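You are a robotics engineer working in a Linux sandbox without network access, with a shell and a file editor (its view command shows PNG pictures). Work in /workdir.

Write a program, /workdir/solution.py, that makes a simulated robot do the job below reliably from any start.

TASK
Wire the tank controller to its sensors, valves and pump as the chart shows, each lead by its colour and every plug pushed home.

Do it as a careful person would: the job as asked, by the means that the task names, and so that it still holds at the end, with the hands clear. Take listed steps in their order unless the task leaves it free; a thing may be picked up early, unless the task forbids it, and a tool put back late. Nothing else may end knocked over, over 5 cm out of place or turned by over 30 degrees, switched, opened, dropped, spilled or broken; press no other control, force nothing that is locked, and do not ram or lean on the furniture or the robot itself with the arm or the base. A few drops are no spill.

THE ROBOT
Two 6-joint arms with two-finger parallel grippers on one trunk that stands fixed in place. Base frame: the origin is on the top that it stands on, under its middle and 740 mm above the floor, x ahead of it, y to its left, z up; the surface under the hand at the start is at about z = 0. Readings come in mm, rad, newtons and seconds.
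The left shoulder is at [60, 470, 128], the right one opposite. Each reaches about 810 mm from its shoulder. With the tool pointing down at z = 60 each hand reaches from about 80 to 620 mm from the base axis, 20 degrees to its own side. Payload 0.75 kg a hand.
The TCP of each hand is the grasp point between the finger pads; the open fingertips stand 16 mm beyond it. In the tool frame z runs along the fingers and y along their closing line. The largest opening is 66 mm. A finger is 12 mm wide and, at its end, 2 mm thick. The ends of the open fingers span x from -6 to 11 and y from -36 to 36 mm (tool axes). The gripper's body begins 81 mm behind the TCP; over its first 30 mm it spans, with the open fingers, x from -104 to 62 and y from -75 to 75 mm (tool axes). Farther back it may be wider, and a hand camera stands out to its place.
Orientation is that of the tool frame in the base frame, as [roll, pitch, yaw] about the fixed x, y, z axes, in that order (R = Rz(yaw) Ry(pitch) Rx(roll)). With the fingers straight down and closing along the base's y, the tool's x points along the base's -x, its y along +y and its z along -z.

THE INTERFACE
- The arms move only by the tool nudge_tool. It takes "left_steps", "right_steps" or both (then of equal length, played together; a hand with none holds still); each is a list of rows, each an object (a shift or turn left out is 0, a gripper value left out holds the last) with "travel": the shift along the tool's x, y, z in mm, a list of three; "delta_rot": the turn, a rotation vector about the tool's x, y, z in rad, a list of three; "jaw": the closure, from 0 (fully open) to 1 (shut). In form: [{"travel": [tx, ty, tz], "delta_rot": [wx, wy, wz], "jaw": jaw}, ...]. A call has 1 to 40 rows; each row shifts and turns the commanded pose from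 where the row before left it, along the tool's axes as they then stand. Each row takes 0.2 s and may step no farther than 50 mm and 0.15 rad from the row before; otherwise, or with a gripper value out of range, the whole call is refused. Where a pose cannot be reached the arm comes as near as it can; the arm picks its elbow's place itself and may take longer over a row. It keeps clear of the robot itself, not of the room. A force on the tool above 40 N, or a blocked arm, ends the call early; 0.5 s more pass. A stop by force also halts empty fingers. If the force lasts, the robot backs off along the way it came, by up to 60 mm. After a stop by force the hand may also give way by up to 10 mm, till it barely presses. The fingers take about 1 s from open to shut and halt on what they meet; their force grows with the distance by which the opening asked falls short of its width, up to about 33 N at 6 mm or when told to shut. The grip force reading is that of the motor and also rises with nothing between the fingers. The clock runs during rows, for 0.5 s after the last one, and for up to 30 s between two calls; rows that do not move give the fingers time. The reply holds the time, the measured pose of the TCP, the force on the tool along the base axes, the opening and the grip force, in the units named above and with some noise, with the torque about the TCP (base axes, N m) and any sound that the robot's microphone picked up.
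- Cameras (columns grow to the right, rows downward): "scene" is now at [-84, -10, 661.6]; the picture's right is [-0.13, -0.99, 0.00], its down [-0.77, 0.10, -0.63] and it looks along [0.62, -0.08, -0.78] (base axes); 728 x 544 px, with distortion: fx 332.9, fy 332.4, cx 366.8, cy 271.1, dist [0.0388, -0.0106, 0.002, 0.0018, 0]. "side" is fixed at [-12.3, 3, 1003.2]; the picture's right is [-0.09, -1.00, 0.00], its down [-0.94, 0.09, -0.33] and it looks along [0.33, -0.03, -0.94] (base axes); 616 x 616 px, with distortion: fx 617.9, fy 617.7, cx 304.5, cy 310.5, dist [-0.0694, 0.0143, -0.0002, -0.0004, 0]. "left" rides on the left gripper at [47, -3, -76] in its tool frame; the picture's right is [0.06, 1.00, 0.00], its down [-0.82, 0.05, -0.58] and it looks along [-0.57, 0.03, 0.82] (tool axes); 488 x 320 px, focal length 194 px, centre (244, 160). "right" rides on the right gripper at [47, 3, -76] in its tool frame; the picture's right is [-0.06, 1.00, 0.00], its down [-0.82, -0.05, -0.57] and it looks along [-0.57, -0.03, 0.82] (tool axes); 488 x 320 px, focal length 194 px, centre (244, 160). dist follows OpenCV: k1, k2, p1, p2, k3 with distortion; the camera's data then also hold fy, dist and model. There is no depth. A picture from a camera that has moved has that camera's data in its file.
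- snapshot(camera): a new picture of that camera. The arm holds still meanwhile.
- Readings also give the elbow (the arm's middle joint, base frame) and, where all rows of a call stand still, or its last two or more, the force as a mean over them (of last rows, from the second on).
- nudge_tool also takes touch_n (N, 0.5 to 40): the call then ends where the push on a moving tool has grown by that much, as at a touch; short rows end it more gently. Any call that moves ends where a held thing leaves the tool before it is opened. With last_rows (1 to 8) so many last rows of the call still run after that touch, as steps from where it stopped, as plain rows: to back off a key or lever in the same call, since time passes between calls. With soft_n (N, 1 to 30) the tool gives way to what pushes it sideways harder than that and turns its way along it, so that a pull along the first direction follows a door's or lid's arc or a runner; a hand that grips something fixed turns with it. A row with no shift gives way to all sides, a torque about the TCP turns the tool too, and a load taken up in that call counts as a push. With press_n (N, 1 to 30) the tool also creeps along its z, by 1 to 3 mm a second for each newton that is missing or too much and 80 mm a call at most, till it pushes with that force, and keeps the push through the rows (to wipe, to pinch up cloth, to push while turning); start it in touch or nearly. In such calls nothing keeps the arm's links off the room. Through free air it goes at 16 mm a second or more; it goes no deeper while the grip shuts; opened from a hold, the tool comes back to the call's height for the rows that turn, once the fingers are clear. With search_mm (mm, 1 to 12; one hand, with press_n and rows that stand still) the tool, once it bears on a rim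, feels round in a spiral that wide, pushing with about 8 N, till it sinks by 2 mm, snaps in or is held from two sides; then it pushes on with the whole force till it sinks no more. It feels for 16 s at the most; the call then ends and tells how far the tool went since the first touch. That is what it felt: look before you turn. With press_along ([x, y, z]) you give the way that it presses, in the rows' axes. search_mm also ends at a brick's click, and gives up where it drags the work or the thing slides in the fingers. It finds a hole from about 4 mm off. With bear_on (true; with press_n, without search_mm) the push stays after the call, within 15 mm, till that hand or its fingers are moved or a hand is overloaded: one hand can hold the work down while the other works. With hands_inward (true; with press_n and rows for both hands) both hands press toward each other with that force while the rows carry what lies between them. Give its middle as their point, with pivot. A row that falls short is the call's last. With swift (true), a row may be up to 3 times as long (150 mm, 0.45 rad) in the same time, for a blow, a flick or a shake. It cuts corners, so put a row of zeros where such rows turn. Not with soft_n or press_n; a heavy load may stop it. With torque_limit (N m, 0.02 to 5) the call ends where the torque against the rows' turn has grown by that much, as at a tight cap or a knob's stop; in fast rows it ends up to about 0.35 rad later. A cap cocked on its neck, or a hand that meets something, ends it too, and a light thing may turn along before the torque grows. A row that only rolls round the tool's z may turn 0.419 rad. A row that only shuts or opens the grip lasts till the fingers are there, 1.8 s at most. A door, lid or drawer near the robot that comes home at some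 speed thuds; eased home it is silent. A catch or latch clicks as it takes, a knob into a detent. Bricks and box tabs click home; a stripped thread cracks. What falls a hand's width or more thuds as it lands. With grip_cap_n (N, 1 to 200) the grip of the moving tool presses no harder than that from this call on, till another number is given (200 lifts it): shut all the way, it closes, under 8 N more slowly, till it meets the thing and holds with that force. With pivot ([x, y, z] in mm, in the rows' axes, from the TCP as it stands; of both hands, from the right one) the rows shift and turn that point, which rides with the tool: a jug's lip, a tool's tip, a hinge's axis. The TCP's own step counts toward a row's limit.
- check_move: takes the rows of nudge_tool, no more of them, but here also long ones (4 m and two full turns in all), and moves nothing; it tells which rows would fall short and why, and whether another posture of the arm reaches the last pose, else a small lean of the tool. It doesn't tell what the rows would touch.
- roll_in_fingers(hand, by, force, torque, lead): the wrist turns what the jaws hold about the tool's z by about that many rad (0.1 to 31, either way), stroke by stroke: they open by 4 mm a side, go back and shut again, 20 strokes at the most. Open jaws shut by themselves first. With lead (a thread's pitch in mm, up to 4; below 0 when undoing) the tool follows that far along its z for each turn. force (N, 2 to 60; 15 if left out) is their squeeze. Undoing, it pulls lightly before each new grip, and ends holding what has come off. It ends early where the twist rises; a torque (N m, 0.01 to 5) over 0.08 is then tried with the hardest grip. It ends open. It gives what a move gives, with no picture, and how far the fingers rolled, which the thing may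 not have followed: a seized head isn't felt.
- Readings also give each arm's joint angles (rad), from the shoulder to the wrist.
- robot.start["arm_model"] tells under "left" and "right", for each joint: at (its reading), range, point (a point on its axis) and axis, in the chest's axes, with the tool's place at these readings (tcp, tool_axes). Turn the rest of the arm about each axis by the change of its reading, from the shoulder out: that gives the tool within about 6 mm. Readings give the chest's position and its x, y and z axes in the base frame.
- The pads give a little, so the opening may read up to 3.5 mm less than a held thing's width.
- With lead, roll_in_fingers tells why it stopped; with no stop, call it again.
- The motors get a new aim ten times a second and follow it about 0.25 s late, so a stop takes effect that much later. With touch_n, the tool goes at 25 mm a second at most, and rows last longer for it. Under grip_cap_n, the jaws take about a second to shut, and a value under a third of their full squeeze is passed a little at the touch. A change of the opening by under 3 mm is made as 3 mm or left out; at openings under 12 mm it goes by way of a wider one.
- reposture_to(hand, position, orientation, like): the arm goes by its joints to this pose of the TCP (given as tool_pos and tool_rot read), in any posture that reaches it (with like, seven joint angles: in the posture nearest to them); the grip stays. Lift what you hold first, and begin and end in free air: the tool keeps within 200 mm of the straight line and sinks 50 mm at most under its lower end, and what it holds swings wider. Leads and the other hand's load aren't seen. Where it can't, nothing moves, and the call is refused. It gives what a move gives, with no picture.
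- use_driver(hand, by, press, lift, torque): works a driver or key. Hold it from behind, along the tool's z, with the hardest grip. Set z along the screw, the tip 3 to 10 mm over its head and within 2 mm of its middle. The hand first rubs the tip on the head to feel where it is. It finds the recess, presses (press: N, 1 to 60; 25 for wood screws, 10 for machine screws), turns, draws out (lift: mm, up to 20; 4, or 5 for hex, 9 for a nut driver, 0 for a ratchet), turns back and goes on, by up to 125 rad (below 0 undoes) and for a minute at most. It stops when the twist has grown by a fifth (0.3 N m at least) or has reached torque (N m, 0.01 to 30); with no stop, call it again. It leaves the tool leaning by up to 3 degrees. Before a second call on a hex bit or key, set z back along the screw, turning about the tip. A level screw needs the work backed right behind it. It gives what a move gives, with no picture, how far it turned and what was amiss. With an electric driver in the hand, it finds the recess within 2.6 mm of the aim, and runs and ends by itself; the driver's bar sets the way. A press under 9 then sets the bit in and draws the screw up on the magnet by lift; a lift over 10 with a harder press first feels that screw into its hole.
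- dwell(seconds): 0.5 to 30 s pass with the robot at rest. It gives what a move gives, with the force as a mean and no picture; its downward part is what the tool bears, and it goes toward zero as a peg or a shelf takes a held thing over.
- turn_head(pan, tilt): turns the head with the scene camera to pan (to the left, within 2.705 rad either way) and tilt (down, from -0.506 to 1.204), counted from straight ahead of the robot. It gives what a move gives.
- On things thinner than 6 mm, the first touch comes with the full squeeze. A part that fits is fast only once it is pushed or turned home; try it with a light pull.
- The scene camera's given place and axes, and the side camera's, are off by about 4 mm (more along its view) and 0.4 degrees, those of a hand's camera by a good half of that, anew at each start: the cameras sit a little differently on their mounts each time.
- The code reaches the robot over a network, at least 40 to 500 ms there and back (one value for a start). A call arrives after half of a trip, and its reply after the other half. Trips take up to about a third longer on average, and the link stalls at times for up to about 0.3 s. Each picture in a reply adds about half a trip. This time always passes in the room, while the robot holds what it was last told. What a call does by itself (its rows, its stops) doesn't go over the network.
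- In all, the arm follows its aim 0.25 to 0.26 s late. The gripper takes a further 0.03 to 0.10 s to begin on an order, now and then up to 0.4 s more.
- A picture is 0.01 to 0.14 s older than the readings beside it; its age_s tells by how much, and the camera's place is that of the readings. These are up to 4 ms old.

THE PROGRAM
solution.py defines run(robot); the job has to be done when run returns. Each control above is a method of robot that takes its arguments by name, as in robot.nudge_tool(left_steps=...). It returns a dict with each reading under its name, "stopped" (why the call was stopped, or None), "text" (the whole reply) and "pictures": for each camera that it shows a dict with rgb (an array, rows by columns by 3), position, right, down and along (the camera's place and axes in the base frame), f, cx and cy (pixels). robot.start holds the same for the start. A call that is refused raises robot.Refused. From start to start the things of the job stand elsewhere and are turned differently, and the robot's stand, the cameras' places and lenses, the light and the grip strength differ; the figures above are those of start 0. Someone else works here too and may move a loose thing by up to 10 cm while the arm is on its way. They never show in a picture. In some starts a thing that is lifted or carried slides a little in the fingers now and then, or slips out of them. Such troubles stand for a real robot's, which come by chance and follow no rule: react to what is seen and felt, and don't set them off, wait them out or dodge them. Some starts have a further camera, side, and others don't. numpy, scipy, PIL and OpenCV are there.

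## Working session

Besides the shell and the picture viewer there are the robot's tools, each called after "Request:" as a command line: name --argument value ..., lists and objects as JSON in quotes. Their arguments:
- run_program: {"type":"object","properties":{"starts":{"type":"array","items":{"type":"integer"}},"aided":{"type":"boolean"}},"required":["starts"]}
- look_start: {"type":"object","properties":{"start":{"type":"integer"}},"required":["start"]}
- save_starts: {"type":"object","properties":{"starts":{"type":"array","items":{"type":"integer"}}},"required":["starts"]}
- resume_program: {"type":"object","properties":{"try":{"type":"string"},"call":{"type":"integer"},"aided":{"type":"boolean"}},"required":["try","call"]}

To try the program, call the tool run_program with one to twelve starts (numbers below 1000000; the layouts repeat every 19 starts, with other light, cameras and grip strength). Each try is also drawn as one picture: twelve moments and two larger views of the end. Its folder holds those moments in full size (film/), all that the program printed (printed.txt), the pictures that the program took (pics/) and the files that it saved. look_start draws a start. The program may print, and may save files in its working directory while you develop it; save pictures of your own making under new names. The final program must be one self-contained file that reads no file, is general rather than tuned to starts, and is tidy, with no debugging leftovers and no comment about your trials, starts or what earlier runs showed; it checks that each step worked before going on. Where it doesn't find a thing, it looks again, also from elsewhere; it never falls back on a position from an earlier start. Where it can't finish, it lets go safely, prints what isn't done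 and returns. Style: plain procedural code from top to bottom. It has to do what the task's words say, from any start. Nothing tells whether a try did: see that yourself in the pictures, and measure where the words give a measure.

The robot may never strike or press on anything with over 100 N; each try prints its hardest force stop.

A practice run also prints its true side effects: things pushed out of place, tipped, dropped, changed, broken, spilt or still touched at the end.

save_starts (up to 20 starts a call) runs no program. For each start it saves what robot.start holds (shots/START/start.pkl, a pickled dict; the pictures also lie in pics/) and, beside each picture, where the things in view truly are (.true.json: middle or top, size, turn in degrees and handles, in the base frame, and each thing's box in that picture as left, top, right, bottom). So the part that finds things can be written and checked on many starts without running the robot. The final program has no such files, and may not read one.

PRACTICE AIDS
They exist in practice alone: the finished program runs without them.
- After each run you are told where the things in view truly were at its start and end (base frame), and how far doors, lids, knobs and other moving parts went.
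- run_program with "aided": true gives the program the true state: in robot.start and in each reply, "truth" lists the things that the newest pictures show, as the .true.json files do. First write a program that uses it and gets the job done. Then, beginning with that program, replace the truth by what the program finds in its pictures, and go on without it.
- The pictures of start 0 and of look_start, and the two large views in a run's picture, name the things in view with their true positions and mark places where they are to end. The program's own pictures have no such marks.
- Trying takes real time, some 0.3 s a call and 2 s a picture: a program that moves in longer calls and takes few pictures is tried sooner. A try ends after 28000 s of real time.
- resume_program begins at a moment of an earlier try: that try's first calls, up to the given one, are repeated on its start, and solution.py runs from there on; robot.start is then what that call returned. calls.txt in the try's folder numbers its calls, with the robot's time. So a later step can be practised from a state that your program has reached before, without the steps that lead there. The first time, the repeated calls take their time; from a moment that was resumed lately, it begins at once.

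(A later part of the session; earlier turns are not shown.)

View /workdir/v/a.png

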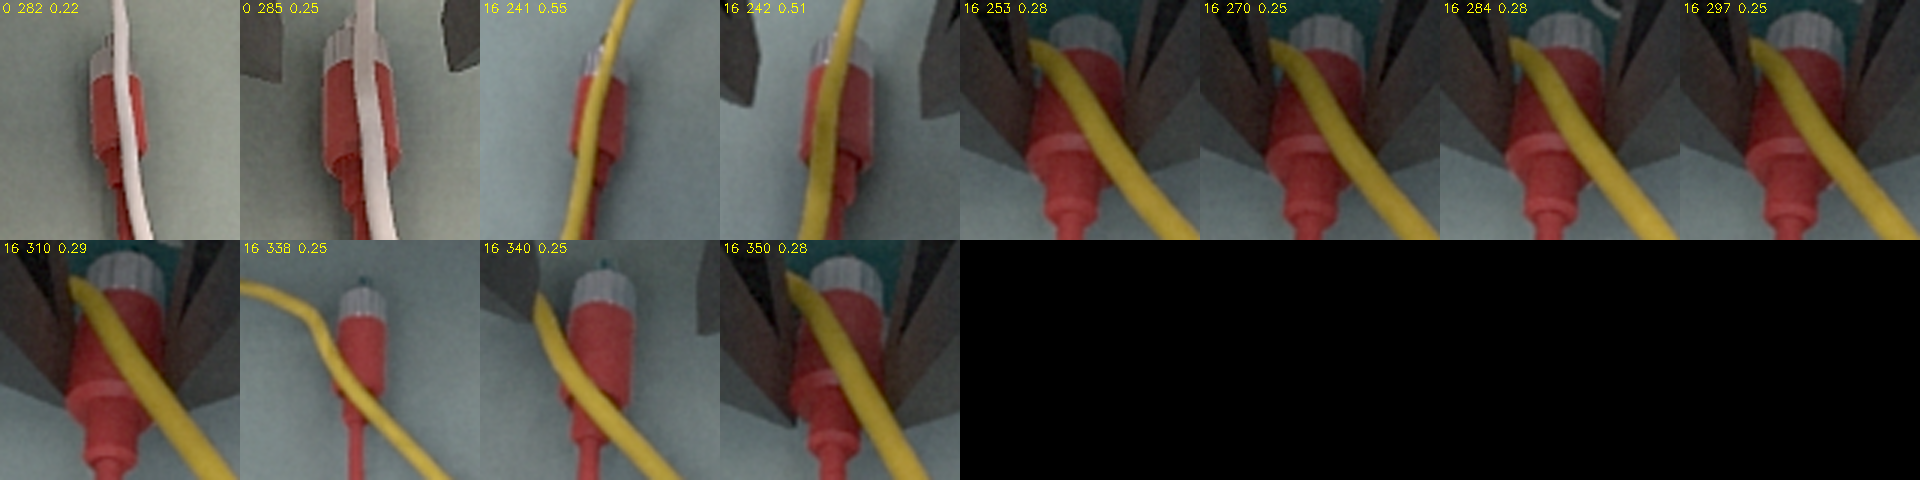

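```bash
cd /workdir; ls; ls src; wc -l src/*.py; cat build.py; cat lib.py; cat summ.py; cat t15.py
```

```text
__pycache__
build.py
cal.pkl
dv.py
edge.py
ex.py
ex2.py
fit0.py
fit1.pkl
fit1.py
fit2.py
fit3.py
fit4.py
fit5.py
keep15.pkl
kin.py
lib.py
mont.py
old
pics
pl.py
runs
shots
solution.py
src
start0
summ.py
sv.py
t1.py
t10.py
t11.py
t12.py
t13.py
t14.py
t15.py
t2.py
t3.py
t4.py
t5.py
t6.py
t7.py
t8.py
t9.py
v
a_base.py
b_bench.py
c_leads.py
d_motion.py
e_survey.py
f_pick.py
g_insert.py
h_job.py
  228 src/a_base.py
  202 src/b_bench.py
  214 src/c_leads.py
  223 src/d_motion.py
  130 src/e_survey.py
  237 src/f_pick.py
  154 src/g_insert.py
  202 src/h_job.py
 1590 total
import glob,sys
src=''.join(open(f).read() for f in sorted(glob.glob('/workdir/src/*.py')))
if len(sys.argv)>1 and sys.argv[1]=='final':
    src=''.join(l for l in src.splitlines(True) if not l.rstrip().endswith('#DBG'))
else:
    src+='''

import pickle,traceback,time
np.set_printoptions(precision=1,suppress=True,linewidth=200)
REC=[]; ST=dict(t=0,truth=None); OUT=open('log.txt','w')
def log(*a): print('%6.1f'%ST['t'],*a,file=OUT,flush=True)
def record(kind,**k):
    if 'camera' in k: k['camera']=Record(**{n:v for n,v in vars(k['camera']).items() if n!='images'}); k['truth']=ST['truth']
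    REC.append(dict(kind=kind,t=ST['t'],**k))
class Proxy:
    def __init__(s,r): s.r=r; s.start=r.start; s.Refused=r.Refused
    def __getattr__(s,n):
        def call(**k):
            r=getattr(s.r,n)(**k); ST['t']=r.get('time_s',ST['t'])
            if r.get('truth'): ST['truth']=r['truth']
            if ST['t']>CAP: raise TimeoutError('dev cap')
            x=[l for l in r.get('text','').split('\\n') if l and not l.startswith(('left_','right_','chest','head ','time','stop')) and 'joints allow' not in l]
            if x and n!='snapshot': log('   TEXT',x)
            return r
        return call
real_run=run
def run(robot):
    try: real_run(Proxy(robot))
    except Exception: log(traceback.format_exc()); print('EXCEPTION',traceback.format_exc()[-300:])
    finally: pickle.dump(dict(rec=REC,start={k:v for k,v in robot.start.items()}),open('rec.pkl','wb'))
'''
    src+='CAP=%s\n'%(sys.argv[1] if len(sys.argv)>1 else 700)
open('/workdir/solution.py','w').write(src)
print(len(src.splitlines()),'lines')
import pickle,sys,glob,json,time,os
for f in sorted(glob.glob('/workdir/src/*.py')): exec(compile(open(f).read(),f,'exec'))
from dv import save,up,mont
np.set_printoptions(precision=2,suppress=True,linewidth=200)
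VERB=[True]
def log(*a):
    if VERB[0]: print(*a)
def record(*a,**k): pass
def views(s):
    D=pickle.load(open(f'runs/011_start{s}/log.pkl','rb')); S=pickle.load(open(f'shots/{s}/start.pkl','rb'))
    A={h:make_arm(S,h,{}) for h in('left','right')}; V=[]
    for l in D['log']:
        if l['kind']=='snap':
            c=make_camera(l['pic']); c.tag=l['tag']; c.hand=l['cam']; c.truth=l['truth']
            if l['cam']!='scene':
                a=A[l['cam']]; note_readings(a,l['r']); ax=c.axes@a.mount[1].T
                c.joints=inverse(a,(c.position-ax@a.mount[0],ax),a.joints)[0]; c.opening=a.opening
            V.append(c)
    return A,V,D
def gam(im,g=.7): return (255*(np.clip(im,0,255)/255)**g).astype(np.uint8)[...,::-1].copy()
def inb(b,c): return placed(c,*to_bench(b,(c.position,c.axes)))
def load(run):
    D=pickle.load(open(f'/workdir/runs/{run}/rec.pkl','rb')); A={h:make_arm(D['start'],h,{}) for h in('left','right')}
    return A,D['rec']
def crop(im,p,r=50,k=3):
    im=cv2.copyMakeBorder(im,r,r,r,r,cv2.BORDER_CONSTANT); x,y=np.round(p).astype(int); x=np.clip(x,0,im.shape[1]-2*r-1); y=np.clip(y,0,im.shape[0]-2*r-1)
    return up(im[y:y+2*r,x:x+2*r],k), (lambda q:((np.asarray(q)-[x-r,y-r]+.5)*k-.5))
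def dots(im,P,col=(255,0,255)):
    for p in P: cv2.circle(im,tuple(np.round(p).astype(int)),1,col,-1)
def txt(im,t,y=12): cv2.putText(im,t,(2,y),0,.42,(0,255,255),1)
import sys,re,glob
for d in sorted(glob.glob('/workdir/runs/%s_start*'%sys.argv[1])):
    if len(sys.argv)>2 and d.split('start')[-1] not in sys.argv[2:]: continue
    print('==',d.split('/')[-1]); cur=''
    for l in open(d+'/log.txt'):
        w=l.split()
        if len(w)<2: continue
        if w[1]=='connect':
            if cur: print(cur)
            cur='%4d %s %s:'%(float(w[0]),w[2][:3],w[3]); ns=0
        elif not cur:
            if w[1] in('TROUBLE','STOPPED','Traceback'): print(l.rstrip()[:150])
        elif w[1]=='holding': cur+=' w%s'%w[2]; ns=0
        elif w[1]=='settle': ns+=1
        elif w[1]=='in' : 
            m=re.search(r'lean (\S+) .*score (\S+) (\S+)',l); cur+=' h%d/%s'%(float(m[1]),m[3][1:])
        elif w[1] in('entry','10N','push'):
            m=re.search(r'\[(.*?)\]',l); v=[float(x) for x in m[1].split()]
            if w[1]=='entry': cur+=' s%d e(%.1f,%.1f)'%(ns,v[1],v[2]); ns=0
            else: cur+=' %s>%.1f'%(w[2] if w[1]=='push' else '10',v[0])
            if 'SNAP' in l: cur+='*'
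        elif w[1] in('MISS','NO'): cur+=' '+w[1]
        elif w[1]=='lay': cur+=' LAY'
        elif w[1]=='TROUBLE': cur+=' TROUBLE('+' '.join(w[2:])+')'
        elif w[1]=='STOPPED': cur+=' STOP'+('b' if 'blocked' in l else 'f')
        elif w[1]=='TEXT' and 'snap' not in l: cur+=' '+' '.join(w[2:])[:60]
        elif w[1]=='Traceback': cur+=' TRACE'
        elif w[1].isupper() and w[1]!='TEXT': cur+=' '+' '.join(w[1:])[:50]
    print(cur)
exec(open('lib.py').read())
np.set_printoptions(precision=1); ims=[]
for s,t,colour in ((16,236,'red'),(16,334,'red'),(0,276,'red'),(14,272,'green'),(1,170,'white'),(16,477,'blue')):
    A,R=load(f'016_start{s}')
    for r in R:
        if r['kind']=='fit': A[r['arm']].fit=r['fit']
    r=[r for r in R if r['kind']=='scene' and abs(r['t']-t)<1.5][-1]; sc=r['camera']
    for a in A.values(): a.seated=r['seated']
    job=Record(arms=list(A.values()),seated=r['seated'],bench=r['bench'])
    sc.images=colour_images(sc,np.ones(sc.rgb.shape[:2],np.float32),-150*X,250)
    P=loose_plugs(job,sc,colour); plug=min(P,key=lambda p:p.centre[1]); t0=time.time()
    top=gam(rectify(sc,sc.rgb,np.array([60,520,2.5]),-1.2*Y,-1.2*X,(860,330))); g=lambda p:np.array([(520-p[1])/1.2,(60-p[0])/1.2])
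    dots(top,[g(x.centre) for x in find_stretches(sc,sc.images,colour,MAT_LOW,MAT_HIGH-[40,0])[::5]])
    def pull_cable(job,arm,colour,st,sh):
        cv2.arrowedLine(top,tuple(g(st.centre).astype(int)),tuple(g(st.centre+sh).astype(int)),(0,0,0),2); print(arm.name,st.centre,sh,round(time.time()-t0,2))
    draw_out(job,sc,colour,plug); cv2.circle(top,tuple(g(plug.centre).astype(int)),16,(0,0,0),1); ims.append(top)
mont(ims,2,'v/a.png')
```

```bash
cd /workdir; cat src/a_base.py src/d_motion.py
```

```text
"""Wires the tank controller to its devices as the chart shows.

Lengths are in mm, angles in rad, forces in N. Once the equipment is found, places are in the bench
frame: origin on the mat under the middle port, x into the front faces, y along the row, z up.
A pose is a position and a matrix whose columns are the axes.
"""
from itertools import product
from types import SimpleNamespace as Record

import cv2
import numpy as np
from scipy.ndimage import distance_transform_edt, map_coordinates
from scipy.optimize import least_squares, linear_sum_assignment
from scipy.spatial.transform import Rotation

X, Y, Z = np.eye(3)


class Trouble(Exception):
    """A step did not work out."""


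class HemmedIn(Trouble):
    """A plug cannot be taken where it lies."""


# ---------------------------------------------------------------- geometry

FINGERS_DOWN = np.diag([-1.0, 1.0, -1.0])


def unit(v):
    return v / np.linalg.norm(v, axis=-1, keepdims=True)


def wrap(angle):
    return (angle + np.pi) % (2 * np.pi) - np.pi


def turn(vector):
    """Rotation matrix of a rotation vector."""
    return cv2.Rodrigues(np.asarray(vector, float))[0]


def turn_vector(matrix):
    return Rotation.from_matrix(matrix).as_rotvec()


def tool_axes(heading, lean, roll=0.0):
    """Fingers down with the tool's -x toward heading, leaning back and rolled about that heading."""
    return turn(Z * heading) @ turn(X * roll) @ turn(-Y * lean) @ FINGERS_DOWN


def tool_angles(axes):
    heading, roll, pitch = Rotation.from_matrix(axes @ FINGERS_DOWN).as_euler("ZXY")
    return np.array([heading, -pitch, roll])


def shifted(pose, shift):
    return pose[0] + shift, pose[1]


def to_bench(place, pose):
    """A pose of the base frame in the bench frame, whose x, y and heading are place."""
    back = turn(-Z * place[2])
    return back @ (pose[0] - [place[0], place[1], 0]), back @ pose[1]


def to_base(place, pose):
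    forth = turn(Z * place[2])
    return forth @ pose[0] + [place[0], place[1], 0], forth @ pose[1]


# ---------------------------------------------------------------- arm model

JOINTS = [0, 1, 3, 4, 5, 6]

# What the calibration finds for each arm, and how far each value may be off at first.
JOINT_ERROR, CAMERA_SHIFT, CAMERA_TURN, BENCH, DEVICES = (slice(0, 6), slice(6, 9), slice(9, 12), slice(12, 15),
                                                          slice(15, 20))
SPREAD = np.r_[[0.035] * 6, [2.4] * 3, [0.004] * 3, 5, 5, 0.02, [5] * 5]


def make_arm(start, name, seated):
    model = start["arm_model"][name]
    chest = np.array(start["chest position"]).round()
    arm = Record(name=name, side=1 if name == "left" else -1, zero=np.array(model["at"])[JOINTS],
                 limits=np.array(model["range"])[JOINTS], points=np.array(model["point"])[JOINTS] + chest,
                 axes=unit(np.array(model["axis"])[JOINTS]), tcp=np.array(model["tcp"]) + chest,
                 tool=Rotation.from_matrix(np.array(model["tool_axes"]).T).as_matrix(),
                 fit=np.zeros(len(SPREAD)), first_fit=None, views=[], seated=seated,
                 command=None, way=np.zeros(6), drag=np.zeros((2, 6)), parked=False, holding=None, stopped=None,
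                 snapped=False)
    note_readings(arm, start)
    camera = make_camera(start["pictures"][name])
    position, axes = arm.read
    arm.mount = (axes.T @ (camera.position - position), axes.T @ camera.axes)
    return arm


def note_readings(arm, reply):
    arm.read = (np.array(reply[arm.name + "_tool_pos"], float),
                Rotation.from_euler("xyz", reply[arm.name + "_tool_rot"]).as_matrix())
    arm.joints = inverse(arm, arm.read, np.array(reply[arm.name + "_joint angles"])[JOINTS])[0]
    arm.opening = reply[arm.name + "_grip_width"]
    arm.force = np.array(reply[arm.name + "_force"])


def forward(arm, joints):
    """TCP position, tool axes and Jacobian in the base frame at these joint angles."""
    rotation, shift = np.eye(3), np.zeros(3)
    axes, points = np.empty((6, 3)), np.empty((6, 3))
    for j in range(6):
        axes[j], points[j] = rotation @ arm.axes[j], rotation @ arm.points[j] + shift
        rotation = rotation @ turn(arm.axes[j] * (joints[j] - arm.zero[j]))
        shift = points[j] - rotation @ arm.points[j]
    position = rotation @ arm.tcp + shift
    return position, rotation @ arm.tool, np.vstack([np.cross(axes, position - points).T, axes.T])


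def inverse(arm, pose, joints):
    """Joint angles for a pose of the base frame, searched from the given ones, and whether they reach it."""
    joints = np.array(joints, float)
    for _ in range(25):
        position, axes, jacobian = forward(arm, joints)
        step = np.linalg.solve(jacobian, np.r_[pose[0] - position, turn_vector(pose[1] @ axes.T)])
        size = np.abs(step).max()
        joints += step * min(1.0, 0.35 / max(size, 1e-9))
        if size < 1e-3:
            return joints, True
    return joints, False


def true_pose(arm, joints=None, fit=None):
    """Where the tool truly is in the bench frame when the joints read like this."""
    joints = arm.joints if joints is None else joints
    fit = arm.fit if fit is None else fit
    return to_bench(fit[BENCH], forward(arm, joints + fit[JOINT_ERROR])[:2])


def bearing(arm, pose):
    """The direction from the arm's shoulder to its wrist, with the tool at this pose of the base frame."""
    wrist = pose[0] - np.linalg.norm(arm.points[4] - arm.tcp) * pose[1][:, 2] - arm.points[0]
    return np.arctan2(wrist[1], wrist[0])


def posture(arm, pose, near=None, bend=0.5, tilt=0.25):
    """The joint readings that put the tool at a pose, or None if it is out of easy reach."""
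    pose = to_base(arm.fit[BENCH], pose)
    if near is None:
        around = bearing(arm, pose)
        near = np.array([around * arm.axes[0, 2], 0.1, 1.7, 0, 1.3,
                         wrap(tool_angles(pose[1])[0] - around) * np.sign(arm.axes[5, 2])])
    joints, reached = inverse(arm, pose, near + arm.fit[JOINT_ERROR])
    joints -= arm.fit[JOINT_ERROR]
    inside = (joints > arm.limits[:, 0] + 0.05).all() and (joints < arm.limits[:, 1] - 0.05).all()
    return joints if reached and inside and joints[2] > bend and joints[4] > tilt else None


# ---------------------------------------------------------------- cameras

def make_camera(picture):
    axes = Rotation.from_matrix(np.array([picture["right"], picture["down"], picture["along"]]).T).as_matrix()
    return Record(position=np.array(picture["position"], float), axes=axes, rgb=np.asarray(picture["rgb"]),
                  focal=np.array([picture["f"], picture.get("fy", picture["f"])]),
                  centre=np.array([picture["cx"], picture["cy"]]), dist=picture.get("dist"))


def placed(camera, position, axes):
    return Record(**{**vars(camera), "position": position, "axes": axes})


def nudged(camera, change):
    """The camera shifted by change[:3] and turned by change[3:6]."""
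    return placed(camera, camera.position + change[:3], turn(change[3:6]) @ camera.axes)


def in_tool(arm, camera, fit=None):
    """A hand camera in its tool frame."""
    fit = arm.fit if fit is None else fit
    return placed(camera, arm.mount[0] + fit[CAMERA_SHIFT], turn(fit[CAMERA_TURN]) @ arm.mount[1])


def on_hand(arm, camera, fit=None):
    """A hand camera at its true place."""
    position, axes = true_pose(arm, camera.joints, fit)
    camera = in_tool(arm, camera, fit)
    return placed(camera, position + axes @ camera.position, axes @ camera.axes)


def project(camera, points):
    local = (points - camera.position) @ camera.axes
    flat = local[..., :2] / np.maximum(local[..., 2:], 1.0)
    if camera.dist is not None:
        k1, k2, p1, p2, k3 = camera.dist
        x, y = np.clip(flat[..., 0], -1.6, 1.6), np.clip(flat[..., 1], -1.6, 1.6)
        r = x * x + y * y
        gain = 1 + r * (k1 + r * (k2 + r * k3))
        flat = np.stack([x * gain + 2 * p1 * x * y + p2 * (r + 2 * x * x),
                         y * gain + p1 * (r + 2 * y * y) + 2 * p2 * x * y], -1)
    return flat * camera.focal + camera.centre


def rectify(camera, image, origin, across, down, size):
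    """The image on a plane: pixel (column, row) shows origin + column * across + row * down."""
    columns, rows = np.meshgrid(np.arange(size[0]), np.arange(size[1]))
    pixels = project(camera, origin + columns[..., None] * across + rows[..., None] * down)
    return cv2.remap(image, pixels.astype(np.float32), None, cv2.INTER_LINEAR)


def sample(image, pixels):
    return map_coordinates(image, [pixels[..., 1], pixels[..., 0]], order=1, cval=0.0)


def finger_corners(opening, side):
    """Corners of one finger in the tool frame, from the tip up."""
    return np.array([[x, side * (opening / 2 + y), z]
                     for z, xs, ys in ((16, (-4, 9), (0, 2)), (-38, (-23, 25), (4, 24)), (-55, (-30, 30), (5, 27)))
                     for x in xs for y in ys], float)


def free_of_fingers(arm, camera, margin=5):
    """1 where the fingers do not hide the view."""
    mask = np.ones(camera.rgb.shape[:2], np.uint8)
    for side in (1, -1):
        outline = project(in_tool(arm, camera), finger_corners(camera.opening, side))
        cv2.fillConvexPoly(mask, cv2.convexHull(outline.astype(np.int32)), 0)
    return cv2.erode(mask, np.ones((2 * margin + 1,) * 2), borderValue=0).astype(np.float32)


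# ---------------------------------------------------------------- keeping clear of the equipment

def grid(xs, ys, zs, step=16):
    """Points that fill a box."""
    return np.array(list(product(*(np.linspace(a, b, int((b - a) / step) + 2) for a, b in (xs, ys, zs)))))


HAND_BODY = np.concatenate([grid((-27, 27), (-76, 76), (-111, -69)), grid((-116, -30), (-45, 45), (-140, -88)),
                            grid((30, 62), (-25, 25), (-100, -68))])


def hand_points(opening):
    """Points on the hand in the tool frame."""
    parts = [HAND_BODY]
    for side in (1, -1):
        tip, middle, root = finger_corners(opening, side).reshape(3, 4, 3)
        parts += [tip + share * (middle - tip) for share in np.linspace(0, 1, 7)] + [root]
    return np.concatenate(parts)


def equipment_boxes(arm):
    """Two corners each of the controller, the chart, the devices, their tall parts and the places of seated plugs."""
    boxes = [[(0, -125, 0), (90, 125, CONTROLLER_HEIGHT)], [(150, -300, 0), (320, 300, 400)]]
    for y in arm.fit[DEVICES]:
        boxes += [[(0, y - 33, 0), (44, y + 33, DEVICE_HEIGHT)], [(40, y - 30, 0), (115, y + 30, 135)]]
    for y in socket_places(arm.fit)[sorted(arm.seated)]:
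        boxes += [[(-42, y - 8, SOCKET_HEIGHT - 8), (0, y + 8, SOCKET_HEIGHT + 8)]]
    return np.array(boxes)


def clearance(arm, poses, points):
    """For each pose, the least distance of these points of the tool frame from the equipment."""
    boxes = equipment_boxes(arm)
    gaps = []
    for position, axes in poses:
        places = (position + points @ axes.T)[:, None]
        gaps.append(np.linalg.norm(places - np.clip(places, boxes[:, 0], boxes[:, 1]), axis=2).min())
    return np.array(gaps)


# ---------------------------------------------------------------- moving the arms
# A joint rests short of its command by its sag and its friction; commands are set ahead by as much.

FRICTION, FRICTION_PER_SAG = 2.6e-3, 0.56
SAG_PER_MM = np.array([0, 4.0, 2.9, 14, 7, 0]) * 1e-5
STIFFNESS = np.array([75, 250, 250, 70, 135, 9]) * 1e3
WIDEST = 66.0


def sag_of(arm, joints):
    _, axes, jacobian = forward(arm, joints)
    return SAG_PER_MM * (jacobian[2] + np.cross(jacobian[3:].T, -150 * axes[:, 2])[:, 2])


def lead_of(arm, joints, way):
    """How far the command must be ahead of joints that last moved this way."""
    sag = sag_of(arm, joints)
    return sag + way * (FRICTION + FRICTION_PER_SAG * np.abs(sag)) + np.where(way > 0, *arm.drag)


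def send(job, arm, commands, opening=None, rest=0):
    """Command a series of joint angles, and listen for a plug's snap."""
    rows = []
    for joints in commands:
        (start, axes), goal = arm.command, forward(arm, joints)[:2]
        spin = turn_vector(axes.T @ goal[1])
        count = int(max(np.linalg.norm(goal[0] - start) / 49, np.linalg.norm(spin) / 0.148)) + 1
        for _ in range(count):
            rows.append({"travel": (axes.T @ (goal[0] - start) / count).tolist(), "delta_rot": (spin / count).tolist()})
            axes = axes @ turn(spin / count)
        arm.command = goal
    rows = (rows or [{}]) + [{}] * rest
    if opening is not None:
        rows[0] = {**rows[0], "jaw": 1 - opening / WIDEST}
    arm.parked = False
    for first in range(0, len(rows), 40):
        reply = job.robot.nudge_tool(**{arm.name + "_steps": rows[first:first + 40]})
        note_readings(arm, reply)
        arm.snapped |= any(line.startswith("heard") and "snap" in line for line in reply["text"].splitlines())
        arm.stopped = reply["stopped"]
        if arm.stopped:
            log('STOPPED', arm.stopped)  #DBG
            arm.command = forward(arm, arm.joints + sag_of(arm, arm.joints))[:2]
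            break


def follow(job, arm, path, opening=None, rest=0, free=True):
    """Move the joints along a path; in free air, learn from where they come to rest."""
    commands, last, moved = [], arm.joints, np.zeros(6, bool)
    for joints in path:
        moving = np.abs(joints - last) > 8e-4
        arm.way = np.where(moving, np.sign(joints - last), arm.way)
        last, moved = np.where(moving, joints, last), moved | moving
        commands.append(joints + lead_of(arm, joints, arm.way))
    before = arm.joints  #DBG
    send(job, arm, commands, opening, rest)
    record('move', arm=arm.name, before=before, path=path, commands=commands, way=arm.way, drag=arm.drag.copy(), joints=arm.joints, free=free, rest=rest)  #DBG
    if free and arm.stopped:
        raise Trouble("the " + arm.name + " arm met something")
    if free:
        arm.drag += 0.5 * np.clip(path[-1] - arm.joints, -0.004, 0.004) * moved * np.array([arm.way > 0, arm.way < 0])
        arm.drag = np.clip(arm.drag, -0.015, 0.015)


def unwound(arm, pose):
    """Heading, lean and roll of a pose, with the heading within half a turn of the arm's bearing."""
    angles = tool_angles(pose[1])
    around = bearing(arm, to_base(arm.fit[BENCH], pose)) - arm.fit[BENCH][2]
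    return np.r_[around + wrap(angles[0] - around), angles[1:]]


def line(arm, start, goal, step=28.0):
    """Poses from start to goal, easing off at both ends."""
    first, last = unwound(arm, start), unwound(arm, goal)
    count = int(max(np.linalg.norm(goal[0] - start[0]) / step, np.abs(last - first).max() / 0.1) + 1.5)
    shares = (1 - np.cos(np.pi * np.arange(1, count + 1) / count)) / 2
    return [(start[0] + share * (goal[0] - start[0]), tool_axes(*(first + share * (last - first)))) for share in shares]


def route(arm, stops, step=28.0):
    """Poses on straight lines from the tool's pose through these stops."""
    return [pose for start, goal in zip([true_pose(arm)] + stops, stops) for pose in line(arm, start, goal, step)]


def trace(arm, poses):
    """The joint path through these poses, or None."""
    path = [arm.joints]
    for pose in poses:
        path.append(posture(arm, pose, path[-1], bend=0.2, tilt=0.05))
        if path[-1] is None or np.abs(path[-1] - path[-2]).max() > 0.6:
            return None
    return path[1:]


def move(job, arm, goal, step=28.0, **how):
    """Go straight to a pose."""
    path = trace(arm, route(arm, [goal], step))
    if path is None:
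        raise Trouble("the " + arm.name + " arm cannot get there")
    follow(job, arm, path, **how)


def raised(pose, height):
    return shifted(pose, Z * max(height - pose[0][2], 0))


def travel(job, arm, goal, opening=None, height=95.0, rest=0):
    """Go to a pose over the leads and clear of the equipment."""
    start = true_pose(arm)
    points = hand_points(max(arm.opening, opening or 0))
    if arm.holding:
        points = np.r_[points, [pin_end(arm.holding)]]
    needed = min(14, clearance(arm, [start, goal], points).min() - 1)
    for extra, back in ((0, 0), (0, 50), (40, 0), (40, 50), (90, 0), (90, 90)):
        ends = [raised(pose, height + extra) for pose in (start, goal)]
        away = [shifted(pose, -X * np.clip(pose[0][0] + 50 + back, 0, back)) for pose in ends]
        stops = [start]
        for stop in (ends[0], away[0], away[1], ends[1], goal):
            if np.linalg.norm(stop[0] - stops[-1][0]) > 3 or stop is goal:
                stops.append(stop)
        poses = route(arm, stops[1:])
        path = trace(arm, poses) if clearance(arm, poses, points).min() >= needed else None
        if path is not None:
            follow(job, arm, path, opening, rest)
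            return
    raise Trouble("the " + arm.name + " arm finds no clear way")


def settle(job, arm, goal, point, tolerance):
    """Correct the tool until a point of its frame is within tolerance (along x, y, z) of where goal has it."""
    for attempt in range(6):
        position, axes = true_pose(arm)
        error = position + axes @ point - goal[0] - goal[1] @ point
        log('  settle', error.round(1))  #DBG
        if attempt > 1 and np.linalg.norm(error) > 7:
            raise Trouble("something holds the " + arm.name + " hand back")
        if np.linalg.norm(error / tolerance) < 1 + 0.15 * attempt:
            break
        move(job, arm, goal)


def park(job, arm):
    """Take the arm out of the head camera's view; the last step also makes its commanded pose known exactly."""
    if arm.parked:
        return
    home = (arm.points[0] * [1, 1, 0] + [200, 0, 280], FINGERS_DOWN)
    if arm.command is not None:
        try:
            travel(job, arm, to_bench(arm.fit[BENCH], shifted(home, -15 * Z)), WIDEST, height=130)
        except Trouble:
            log('PARK TROUBLE')  #DBG
            move(job, arm, raised(shifted(true_pose(arm), -25 * X), 170), free=False)
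    note_readings(arm, job.robot.reposture_to(hand=arm.name, position=home[0].tolist(), orientation=[np.pi, 0, np.pi]))
    arm.command, arm.parked = home, True
    arm.drag = np.clip(arm.drag, -0.004, 0.004)


def hand_picture(job, arm):
    camera = make_camera(job.robot.snapshot(camera=arm.name)["pictures"][arm.name])
    axes = camera.axes @ arm.mount[1].T
    camera.joints = inverse(arm, (camera.position - axes @ arm.mount[0], axes), arm.joints)[0]
    camera.opening = arm.opening
    return camera


def look_down(job, arm, centre):
    """A picture of the hand camera at its true place, and its colour images judged by the mat around centre."""
    picture = hand_picture(job, arm)
    camera = on_hand(arm, picture)
    return camera, colour_images(camera, free_of_fingers(arm, picture, 1), centre, 70)


def head_picture(job, pan=0.0, tilt=0.95):
    """A picture of the whole bench, with both arms out of the way."""
    for arm in job.arms:
        park(job, arm)
    if job.head != (pan, tilt):
        job.robot.turn_head(pan=pan, tilt=tilt)
        job.head = (pan, tilt)
    camera = make_camera(job.robot.snapshot(camera="scene")["pictures"]["scene"])
    return placed(camera, *to_bench(job.bench, (camera.position, camera.axes)))
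```

```bash
cd /workdir; cat src/f_pick.py src/g_insert.py
```

```text
# ---------------------------------------------------------------- picking up a plug

PAD_MIDDLE, FINGER_END = 2.5, 16.0
LEAN = 0.26
HELD_WIDTH = 13.6
USUAL_HOLD = Record(centre=np.array([PAD_MIDDLE, 0, 10.0]), axis=tool_axes(0, LEAN).T @ X)

# Ways to take a plug, with what speaks against each: lean, roll, place along the plug, opening,
# height of the fingertips over the mat, and half a turn of the hand.
GRASPS = [Record(lean=lean, roll=roll, along=along, opening=opening, floor=floor, flip=flip, cost=sum(costs))
          for (lean, roll, along, opening, floor, flip), costs in (
              zip(*choice) for choice in product(
                  ((LEAN, 0), (0.17, 1), (0.4, 1.5), (0.0, 6)), ((0, 0), (0.15, 1), (-0.15, 1), (0.3, 3), (-0.3, 3)),
                  ((0, 0), (-4, 0.7), (3, 1.5), (13, 8), (-16, 9)), ((28, 0), (21, 0.8)), ((0, 0), (3.5, 2)),
                  ((0, 0), (np.pi, 10))))]


def backed_off(pose, distance):
    return shifted(pose, -distance * pose[1][:, 2])


def grasp_pose(plug, grasp):
    """The tool's pose for a grasp, or None if the pads would not reach down to the plug's axis."""
    axes = tool_axes(heading_of(plug) + grasp.flip, grasp.lean, grasp.roll)
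    tips = np.concatenate([finger_corners(grasp.opening, side)[:4] for side in (1, -1)]) - [PAD_MIDDLE, 0, FINGER_END]
    overlap = min((plug.centre[2] - grasp.floor + (tips @ axes[2]).min()) / -axes[2, 2], 7)
    if overlap < 1.5:
        return None
    return plug.centre + grasp.along * plug.axis - axes @ [PAD_MIDDLE, 0, FINGER_END - overlap], axes


def crowding(plug, grasp, clutter):
    """How much of other leads lies where the fingers come down and close."""
    if clutter is None:
        return 0
    across = np.linspace(BARREL_RADIUS + 2, grasp.opening / 2 + 4, 5)
    spots = np.array([(grasp.along + u, side * v, 0) for u in (-8, -4, 0, 4, 8) for v in across for side in (1, -1)])
    covered = clutter(spots @ turn(Z * heading_of(plug)).T + plug.centre * [1, 1, 0] + 2.5 * Z).reshape(-1, 2)
    sides = np.minimum(covered.mean(0) * 6, 1)
    return sides.sum() * (2 if grasp.floor else 5) + 12 * sides.min()


def plan_grasp(arm, plug, clutter=None, tried=()):
    """The best grasp that the arm can make, or None."""
    crowd = {}
    for grasp in GRASPS:
        key = grasp.along, grasp.opening, grasp.floor
        crowd[key] = crowd[key] if key in crowd else crowding(plug, grasp, clutter) + 4 * tried.count(key)
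    reachable = {}
    for cost, grasp in sorted(((g.cost + crowd[g.along, g.opening, g.floor], g) for g in GRASPS), key=lambda c: c[0]):
        pose, key = grasp_pose(plug, grasp), (grasp.lean, grasp.roll, grasp.flip)
        if pose is None:
            continue
        poses = [backed_off(pose, distance) for distance in (0, 15, 35, 90)]
        if key not in reachable:
            reachable[key] = posture(arm, poses[0]) is not None and posture(arm, poses[-1]) is not None
        if reachable[key] and clearance(arm, poses, hand_points(grasp.opening)).min() > 3.5:
            return Record(**{**vars(grasp), "cost": cost, "pose": pose})
    return None


def clutter_around(camera, images, plug):
    """A function that tells for points whether the picture shows anything of a lead there but this plug."""
    leads = np.max(list(images.values()), 0) * beside_plug(camera, plug)
    return lambda points: (sample(leads, project(camera, points)) > 0.45) * (points[:, 0] < -2)


def look_at_plug(job, arm, colour, plug, reach):
    """The plug near its expected place as the hand camera sees it, and the clutter around it."""
    camera, images = look_down(job, arm, plug.centre)
    found = find_plugs(camera, images[colour], plug.centre[:2] - reach, plug.centre[:2] + reach, plug.centre[2])
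    found = [other for other in found if other.score > 0.45]
    record('plug', arm=arm.name, camera=camera, fit=arm.fit.copy(), colour=colour, expected=plug, found=found)  #DBG
    if not found:
        raise Trouble("the " + colour + " plug is not where it was")
    plug = min(found, key=lambda other: np.linalg.norm(other.centre - plug.centre) - 100 * other.score)
    rough = plug  #DBG
    sharp = search_plug(camera, plug, np.mgrid[-6:6.1:0.5, -6:6.1:0.5, 0:1].reshape(3, -1).T,
                        np.radians(np.arange(-12, 13, 2))[:, None] * Z)
    sharp = fit_plug(camera, sharp, np.array([3, 3, 0.7, 0.02, 0.02, 0.2]))
    if sharp.score > 0.6:
        sight = camera.position - sharp.centre
        plug = changed(sharp, np.r_[sight / sight[2] * max(BARREL_RADIUS - sharp.centre[2], 0), 0, 0, 0])
    log('  seen', colour, plug.centre, round(np.degrees(heading_of(plug)), 1), 'rough %.2f fit %.2f' % (rough.score, sharp.score), 'tilt %.1f' % np.degrees(plug.axis[2]), plug.centre - rough.centre)  #DBG
    if is_covered(camera, images, plug, colour):
        raise HemmedIn("another lead lies over the " + colour + " plug")
    return plug, clutter_around(camera, images, plug)


def plug_in_hand(arm, picture):
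    """Where the plug sits between the fingers, in the tool frame, or None if that isn't clear."""
    camera = in_tool(arm, picture)
    for around, along, up, pitch in ((arm.holding, 3, 2, 6), (USUAL_HOLD, 12, 6, 26)):
        shifts = np.mgrid[-along:along + 0.1:0.5, -0.7:0.8:0.7, -up:up + 0.1:1].reshape(3, -1).T
        hold = search_plug(camera, around, shifts, np.radians(np.arange(-pitch, pitch + 1, 2))[:, None] * Y)
        s = hold.score  #DBG
        hold = fit_plug(camera, hold, np.array([4, 1, 4, 0.01, 0.1, 0.01]))
        log('  in hand', hold.centre, 'lean %.1f yaw %.1f score %.2f %.2f' % (np.degrees(np.arcsin(hold.axis[2])), np.degrees(hold.axis[1]), s, hold.score), 'tip', pin_end(hold))  #DBG
        if hold.score > 0.7:
            return hold
    return None


def held_plug(arm):
    """The plug in the fingers, in the bench frame."""
    position, axes = true_pose(arm)
    return Record(centre=position + axes @ arm.holding.centre, axis=axes @ arm.holding.axis)


def close_on(job, arm, pose, opening, plug):
    """Come down along the fingers to a pose and shut them on the plug there."""
    above = backed_off(pose, 18)
    travel(job, arm, above, opening, 0)
    settle(job, arm, above, FINGER_END * Z, [1.5, 1.5, 3])
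    move(job, arm, pose, step=6, free=False)
    position, axes = true_pose(arm)
    log('  down', (position - pose[0]).round(1))  #DBG
    send(job, arm, [], 0, rest=1)
    arm.holding = Record(centre=axes.T @ (plug.centre - position) * [1, 0, 1], axis=unit(axes.T @ plug.axis * [1, 0, 1]))


def let_go(job, arm, opening=26.0):
    """Open the fingers where they are and draw them back."""
    send(job, arm, [], opening, rest=1)
    arm.holding = None
    move(job, arm, backed_off(true_pose(arm), 45))


def pick_up(job, arm, colour, plug, tried):
    """Look at the plug from above, close in, take it and lift it; tells whether it sits well in the fingers."""
    clutter = None
    for distance, reach in ((90, 110), (35, 25), (0, 0)):
        grasp = plan_grasp(arm, plug, clutter, tried)
        if grasp is None:
            raise HemmedIn("the fingers cannot get at the " + colour + " plug")
        log('  grasp', {k: round(float(v), 2) for k, v in vars(grasp).items() if k != 'pose'})  #DBG
        if distance:
            travel(job, arm, backed_off(grasp.pose, distance), WIDEST if distance > 50 else grasp.opening,
                   0 if clutter else 95)
            plug, clutter = look_at_plug(job, arm, colour, plug, reach)
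    tried.append((grasp.along, grasp.opening, grasp.floor))
    close_on(job, arm, backed_off(grasp.pose, 0 if grasp.floor else -1), grasp.opening, plug)
    move(job, arm, backed_off(grasp.pose, 40))
    log('  holding', arm.opening, arm.holding.centre, round(np.degrees(np.arcsin(arm.holding.axis[2])), 1))  #DBG
    if arm.opening < 4:
        raise Trouble("the " + colour + " plug was missed")
    if grasp.flip or abs(grasp.along) > 6 or abs(arm.opening - HELD_WIDTH) > 1.2:
        return False
    camera, images = look_down(job, arm, plug.centre)
    record('lifted', arm=arm.name, camera=camera, fit=arm.fit.copy(), colour=colour, holding=arm.holding)  #DBG
    arm.holding = plug_in_hand(arm, camera) or arm.holding
    if is_covered(camera, images, held_plug(arm), colour):
        move(job, arm, backed_off(grasp.pose, 2), step=12, free=False)
        let_go(job, arm)
        raise HemmedIn("another lead came up with the " + colour + " plug")
    return True


def lay_down_pose(arm, spot, heading):
    """The tool's pose that lays the held plug on the mat."""
    hold = arm.holding
    flip = np.pi * (hold.axis[0] > 0)
    axes = tool_axes(heading + flip, np.clip(np.arctan(-hold.axis[2] / hold.axis[0]), -0.1, 0.45))
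    position = np.r_[spot, BARREL_RADIUS + 0.5] - axes @ hold.centre
    return raised((position, axes), FINGER_END + 2)


def lay_down(job, arm, spots):
    """Lay the held plug on the first of these spots that the arm can get to."""
    for spot, heading in spots:
        pose = lay_down_pose(arm, spot, heading)
        poses = [pose, backed_off(pose, 45)]
        if all(posture(arm, each) is not None for each in poses) and clearance(arm, poses, hand_points(26)).min() > 6:
            log('  lay down', spot, heading)  #DBG
            travel(job, arm, poses[1], height=70)
            move(job, arm, pose, step=12, free=False)
            let_go(job, arm)
            return
    raise Trouble("there is no room to lay the plug down")


# ---------------------------------------------------------------- drawing a plug into the open by its cable

CABLE_OPENING = 22.0
LEAD_REACH = 390.0


def cable_pose(arm, stretch, shift):
    """The tool's pose with its fingertips on the mat around a cable, such that it can also go by shift; or None."""
    for lean, flip in product((0.1, 0.25), (0, np.pi)):
        axes = tool_axes(heading_of(stretch) + flip, lean)
        pose = (stretch.centre * [1, 1, 0] - axes @ [PAD_MIDDLE, 0, FINGER_END - 1], axes)
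        poses = [backed_off(shifted(pose, share * shift), distance) for share in (0, 0.5, 1) for distance in (0, 60)]
        if (all(posture(arm, each) is not None for each in poses)
                and clearance(arm, poses, hand_points(CABLE_OPENING)).min() > 8):
            return pose
    return None


def pulls(stretches, end, room, anchors):
    """Stretches of a cable with shifts that would draw its end to where there is room, the best first."""
    shifts = np.array([length * turn(Z * a) @ X for length in (60, 90, 130, 180) for a in np.arange(16) * np.pi / 8])
    options = []
    for stretch in stretches:
        trail = np.linalg.norm((stretch.centre - end)[:2])
        targets = stretch.centre + shifts
        ways = unit((targets - end) * [1, 1, 0])
        ends = targets - trail * ways
        gaps = np.min([room(ends + along * ways) for along in (-25, 0, 20)], 0)
        costs = trail / 8 + np.linalg.norm(shifts, axis=1) / 10 - np.minimum(gaps, 32) - 20 * stretch.score
        good = (((ends - end) * ways).sum(1) > 45) & (ends[:, 0] < -55) & (np.abs(targets[:, 0] + 175) < 115)
        for anchor in anchors:
            slack = max(LEAD_REACH - trail, np.linalg.norm(stretch.centre - anchor))
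            good &= np.linalg.norm(targets - anchor, axis=1) < slack
        options += [(cost, stretch, shift) for cost, shift in zip(costs[good], shifts[good]) if 35 < trail < 260]
    return [option[1:] for option in sorted(options, key=lambda option: option[0])]


def pull_cable(job, arm, colour, stretch, shift):
    """Take a cable where the hand camera sees it, and move it along the mat."""
    travel(job, arm, backed_off(cable_pose(arm, stretch, shift), 55), WIDEST)
    camera, images = look_down(job, arm, stretch.centre)
    found = find_stretches(camera, images, colour, stretch.centre - 30, stretch.centre + 30)
    record('cable', arm=arm.name, camera=camera, fit=arm.fit.copy(), colour=colour, expected=stretch, found=found)  #DBG
    found.sort(key=lambda other: np.linalg.norm(other.centre - stretch.centre) - 40 * other.score)
    pose = cable_pose(arm, found[0], shift) if found else None
    if pose is None:
        raise HemmedIn("the " + colour + " cable cannot be taken")
    close_on(job, arm, pose, CABLE_OPENING, found[0])
    log('  PULL', found[0].centre, shift, arm.opening)  #DBG
    try:
        move(job, arm, shifted(pose, 8 * Z))
        move(job, arm, shifted(pose, shift + 8 * Z), step=16)
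    finally:
        let_go(job, arm, CABLE_OPENING)


# ---------------------------------------------------------------- pushing a plug home

HOME_DEPTH = 7.3


def socket_place(arm, socket):
    return np.array([0, socket_places(arm.fit)[socket], SOCKET_HEIGHT])


def pin_pose(hold, place, roll, depth):
    """The tool's pose with the held plug square to the socket at this place, and its pin so far past the face."""
    axes = tool_axes(0, np.arctan2(hold.axis[2], -hold.axis[0]), roll)
    axes = turn(np.cross(axes @ hold.axis, X)) @ axes
    return place + depth * X - axes @ pin_end(hold), axes


def plan_insertion(arm, hold, socket):
    """The roll about the plug's axis with which the arm can push it home, or None."""
    place = socket_place(arm, socket)
    toward = np.sign(place[1] + arm.fit[BENCH][1] - arm.points[0, 1])
    if hold.axis[0] > -0.8:
        return None
    for roll, bend in ((0, 0.9), (0.15, 0.9), (0.3, 0.8), (0.42, 0.6)):
        home = pin_pose(hold, place, toward * roll, HOME_DEPTH)
        if (all(posture(arm, shifted(home, -back * X), bend=bend) is not None for back in (0, 60))
                and clearance(arm, [home], hand_points(22))[0] > 2.5):
            return toward * roll
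    return None


def socket_in_view(arm, picture, socket, plug):
    """Where the arm has to aim for the socket, going by a picture taken close to it with this plug in the way."""
    camera = on_hand(arm, picture)
    mask = free_of_fingers(arm, picture, 2) * beside_plug(camera, plug)
    match = match_edges(camera, mask, arm.fit, [socket], 6, np.array([1.2] * 3 + [0.004] * 3))
    place = socket_place(arm, socket)
    seen = camera.position + turn(-match.change[3:]) @ (place - camera.position - match.change[:3])
    log('  socket', (seen - place).round(1), len(match.pixels), round(match.share, 2))  #DBG
    return seen if match.share > 0.6 and len(match.pixels) > 15 else place


def pin_depth(arm, place):
    return (pin_end(held_plug(arm)) - place)[0]


def press(job, arm, start, end, forces):
    """Push along x with these forces in turn, while the joints go from start to end.

    The joints are soft, so each is commanded ahead by its share of the load over its stiffness.
    """
    give = forward(arm, start)[2][:3].T @ (turn(Z * arm.fit[BENCH][2]) @ X) / STIFFNESS
    lead = lead_of(arm, start, arm.way)
    send(job, arm, [start + min(force / 20, 1) * (end - start) + lead + force * give for force in forces])


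def push_home(job, arm, place, roll):
    """Push lightly; if the pin goes in, push ever harder until the plug snaps, and once more to seat it fully.

    Tells whether the pin went in.
    """
    def rep(tag):  #DBG
        log('   ', tag, pin_end(held_plug(arm)) - place, 'F', arm.force, 'w', arm.opening, 'SNAP' * arm.snapped)  #DBG
    start, end = arm.joints, trace(arm, [pin_pose(arm.holding, place, roll, HOME_DEPTH)])
    if end is None:
        raise Trouble("the " + arm.name + " arm cannot push the plug home")
    rep('entry')  #DBG
    press(job, arm, start, end[0], [4, 8, 10])
    rep('10N')  #DBG
    entered = arm.snapped or pin_depth(arm, place) > 1.4
    for force in (18, 24, 29, 34) if entered else ():
        pulse = [0.6 * force, 0.8 * force, force, force, force, 0.6 * force, 8]
        press(job, arm, start, end[0], pulse)
        rep('push %d' % force)  #DBG
        if arm.snapped:
            press(job, arm, start, end[0], pulse)
            rep('push %d' % force)  #DBG
        if arm.snapped or pin_depth(arm, place) > HOME_DEPTH + 3:
            break
    send(job, arm, [arm.joints + lead_of(arm, arm.joints, 0 * arm.way)])
    return entered


def insert(job, arm, colour, socket):
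    """Carry the held plug to the socket, push it home and let go."""
    place, roll = socket_place(arm, socket), plan_insertion(arm, arm.holding, socket)
    travel(job, arm, shifted(pin_pose(arm.holding, place, roll, -26), 28 * Z), height=75)
    arm.snapped = jammed = False
    for attempt in range(5):
        move(job, arm, pin_pose(arm.holding, place, roll, -32 if attempt % 2 else -24), step=10)
        if arm.opening < 4:
            raise Trouble("the " + colour + " plug slipped out")
        picture = hand_picture(job, arm)
        record('hold', arm=arm.name, camera=picture, fit=arm.fit.copy(), colour=colour, socket=socket, holding=arm.holding)  #DBG
        hold = plug_in_hand(arm, picture)
        if hold is None and attempt == 0:
            continue
        arm.holding = hold or arm.holding
        place, roll = socket_in_view(arm, picture, socket, held_plug(arm)), plan_insertion(arm, arm.holding, socket)
        if roll is None:
            raise Trouble("the " + colour + " plug has shifted in the fingers")
        if jammed:
            # A cable may hang before the socket: come down close to the face to push it out of the way.
            for depth, rise in ((-40, 0), (-40, 28), (-5, 28), (-5, -9)):
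                move(job, arm, shifted(pin_pose(arm.holding, place, roll, depth), rise * Z), step=10)
        move(job, arm, pin_pose(arm.holding, place, roll, -9), step=6)
        before = pin_pose(arm.holding, place, roll, -3.5)
        move(job, arm, before, step=3)
        settle(job, arm, before, pin_end(arm.holding), [2, 0.7, 0.8])
        move(job, arm, pin_pose(arm.holding, place, roll, 1.5), step=2.5, free=False)
        jammed = push_home(job, arm, place, roll)
        record('home' if arm.snapped else 'miss', arm=arm.name, camera=hand_picture(job, arm), fit=arm.fit.copy(), colour=colour, socket=socket, holding=arm.holding, place=place)  #DBG
        if arm.snapped:
            job.seated[socket] = colour
            let_go(job, arm, 22)
            return
        log('  MISS')  #DBG
    raise Trouble("the " + colour + " plug does not go into its socket")


def look_at_socket(job, arm, colour, socket):
    """The socket's place and how far its plug stands out beyond home, or None if the plug isn't there."""
    place, roll = socket_place(arm, socket), plan_insertion(arm, USUAL_HOLD, socket)
    found = None
    for distance, back in ((50, 0), (60, 25)):
        above = backed_off(pin_pose(USUAL_HOLD, place, roll, HOME_DEPTH - back), distance)
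        travel(job, arm, above, 50, height=0 if true_pose(arm)[0][2] < 130 else 130, rest=1)
        camera, images = look_down(job, arm, place - 70 * X)
        plug = Record(centre=place + (HOME_DEPTH - PIN_END) * X, axis=X)
        seen = socket_in_view(arm, camera, socket, plug)
        plug.centre += seen - place
        record('check', arm=arm.name, camera=camera, fit=arm.fit.copy(), colour=colour, socket=socket, plug=plug)  #DBG
        if colour_shares(camera, images, plug)[colour] < 0.2:
            continue
        fitted = search_plug(camera, plug, np.mgrid[-8:2.1:0.5, -1:1.1:0.5, 0:1].reshape(3, -1).T, [0 * Z])
        fitted = fit_plug(camera, fitted, np.array([3, 0.7, 0.1, 0.01, 0.02, 0.02]))
        log('  check', colour, socket, fitted.centre - plug.centre, round(fitted.score, 2), round(colour_shares(camera, images, plug)[colour], 2))  #DBG
        if fitted.score > 0.55:
            return seen, (plug.centre - fitted.centre)[0]
        found = seen, 0.0
    return found


def push_again(job, arm, socket, place, out):
    """Take hold of a plug that stands out of its socket and push it home."""
    roll = plan_insertion(arm, USUAL_HOLD, socket)
    plug = Record(centre=place + (HOME_DEPTH - PIN_END - out) * X, axis=X)
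    close_on(job, arm, pin_pose(USUAL_HOLD, place, roll, HOME_DEPTH - out), 24, plug)
    arm.snapped = False
    try:
        push_home(job, arm, place, roll)
    finally:
        let_go(job, arm, 22)
```

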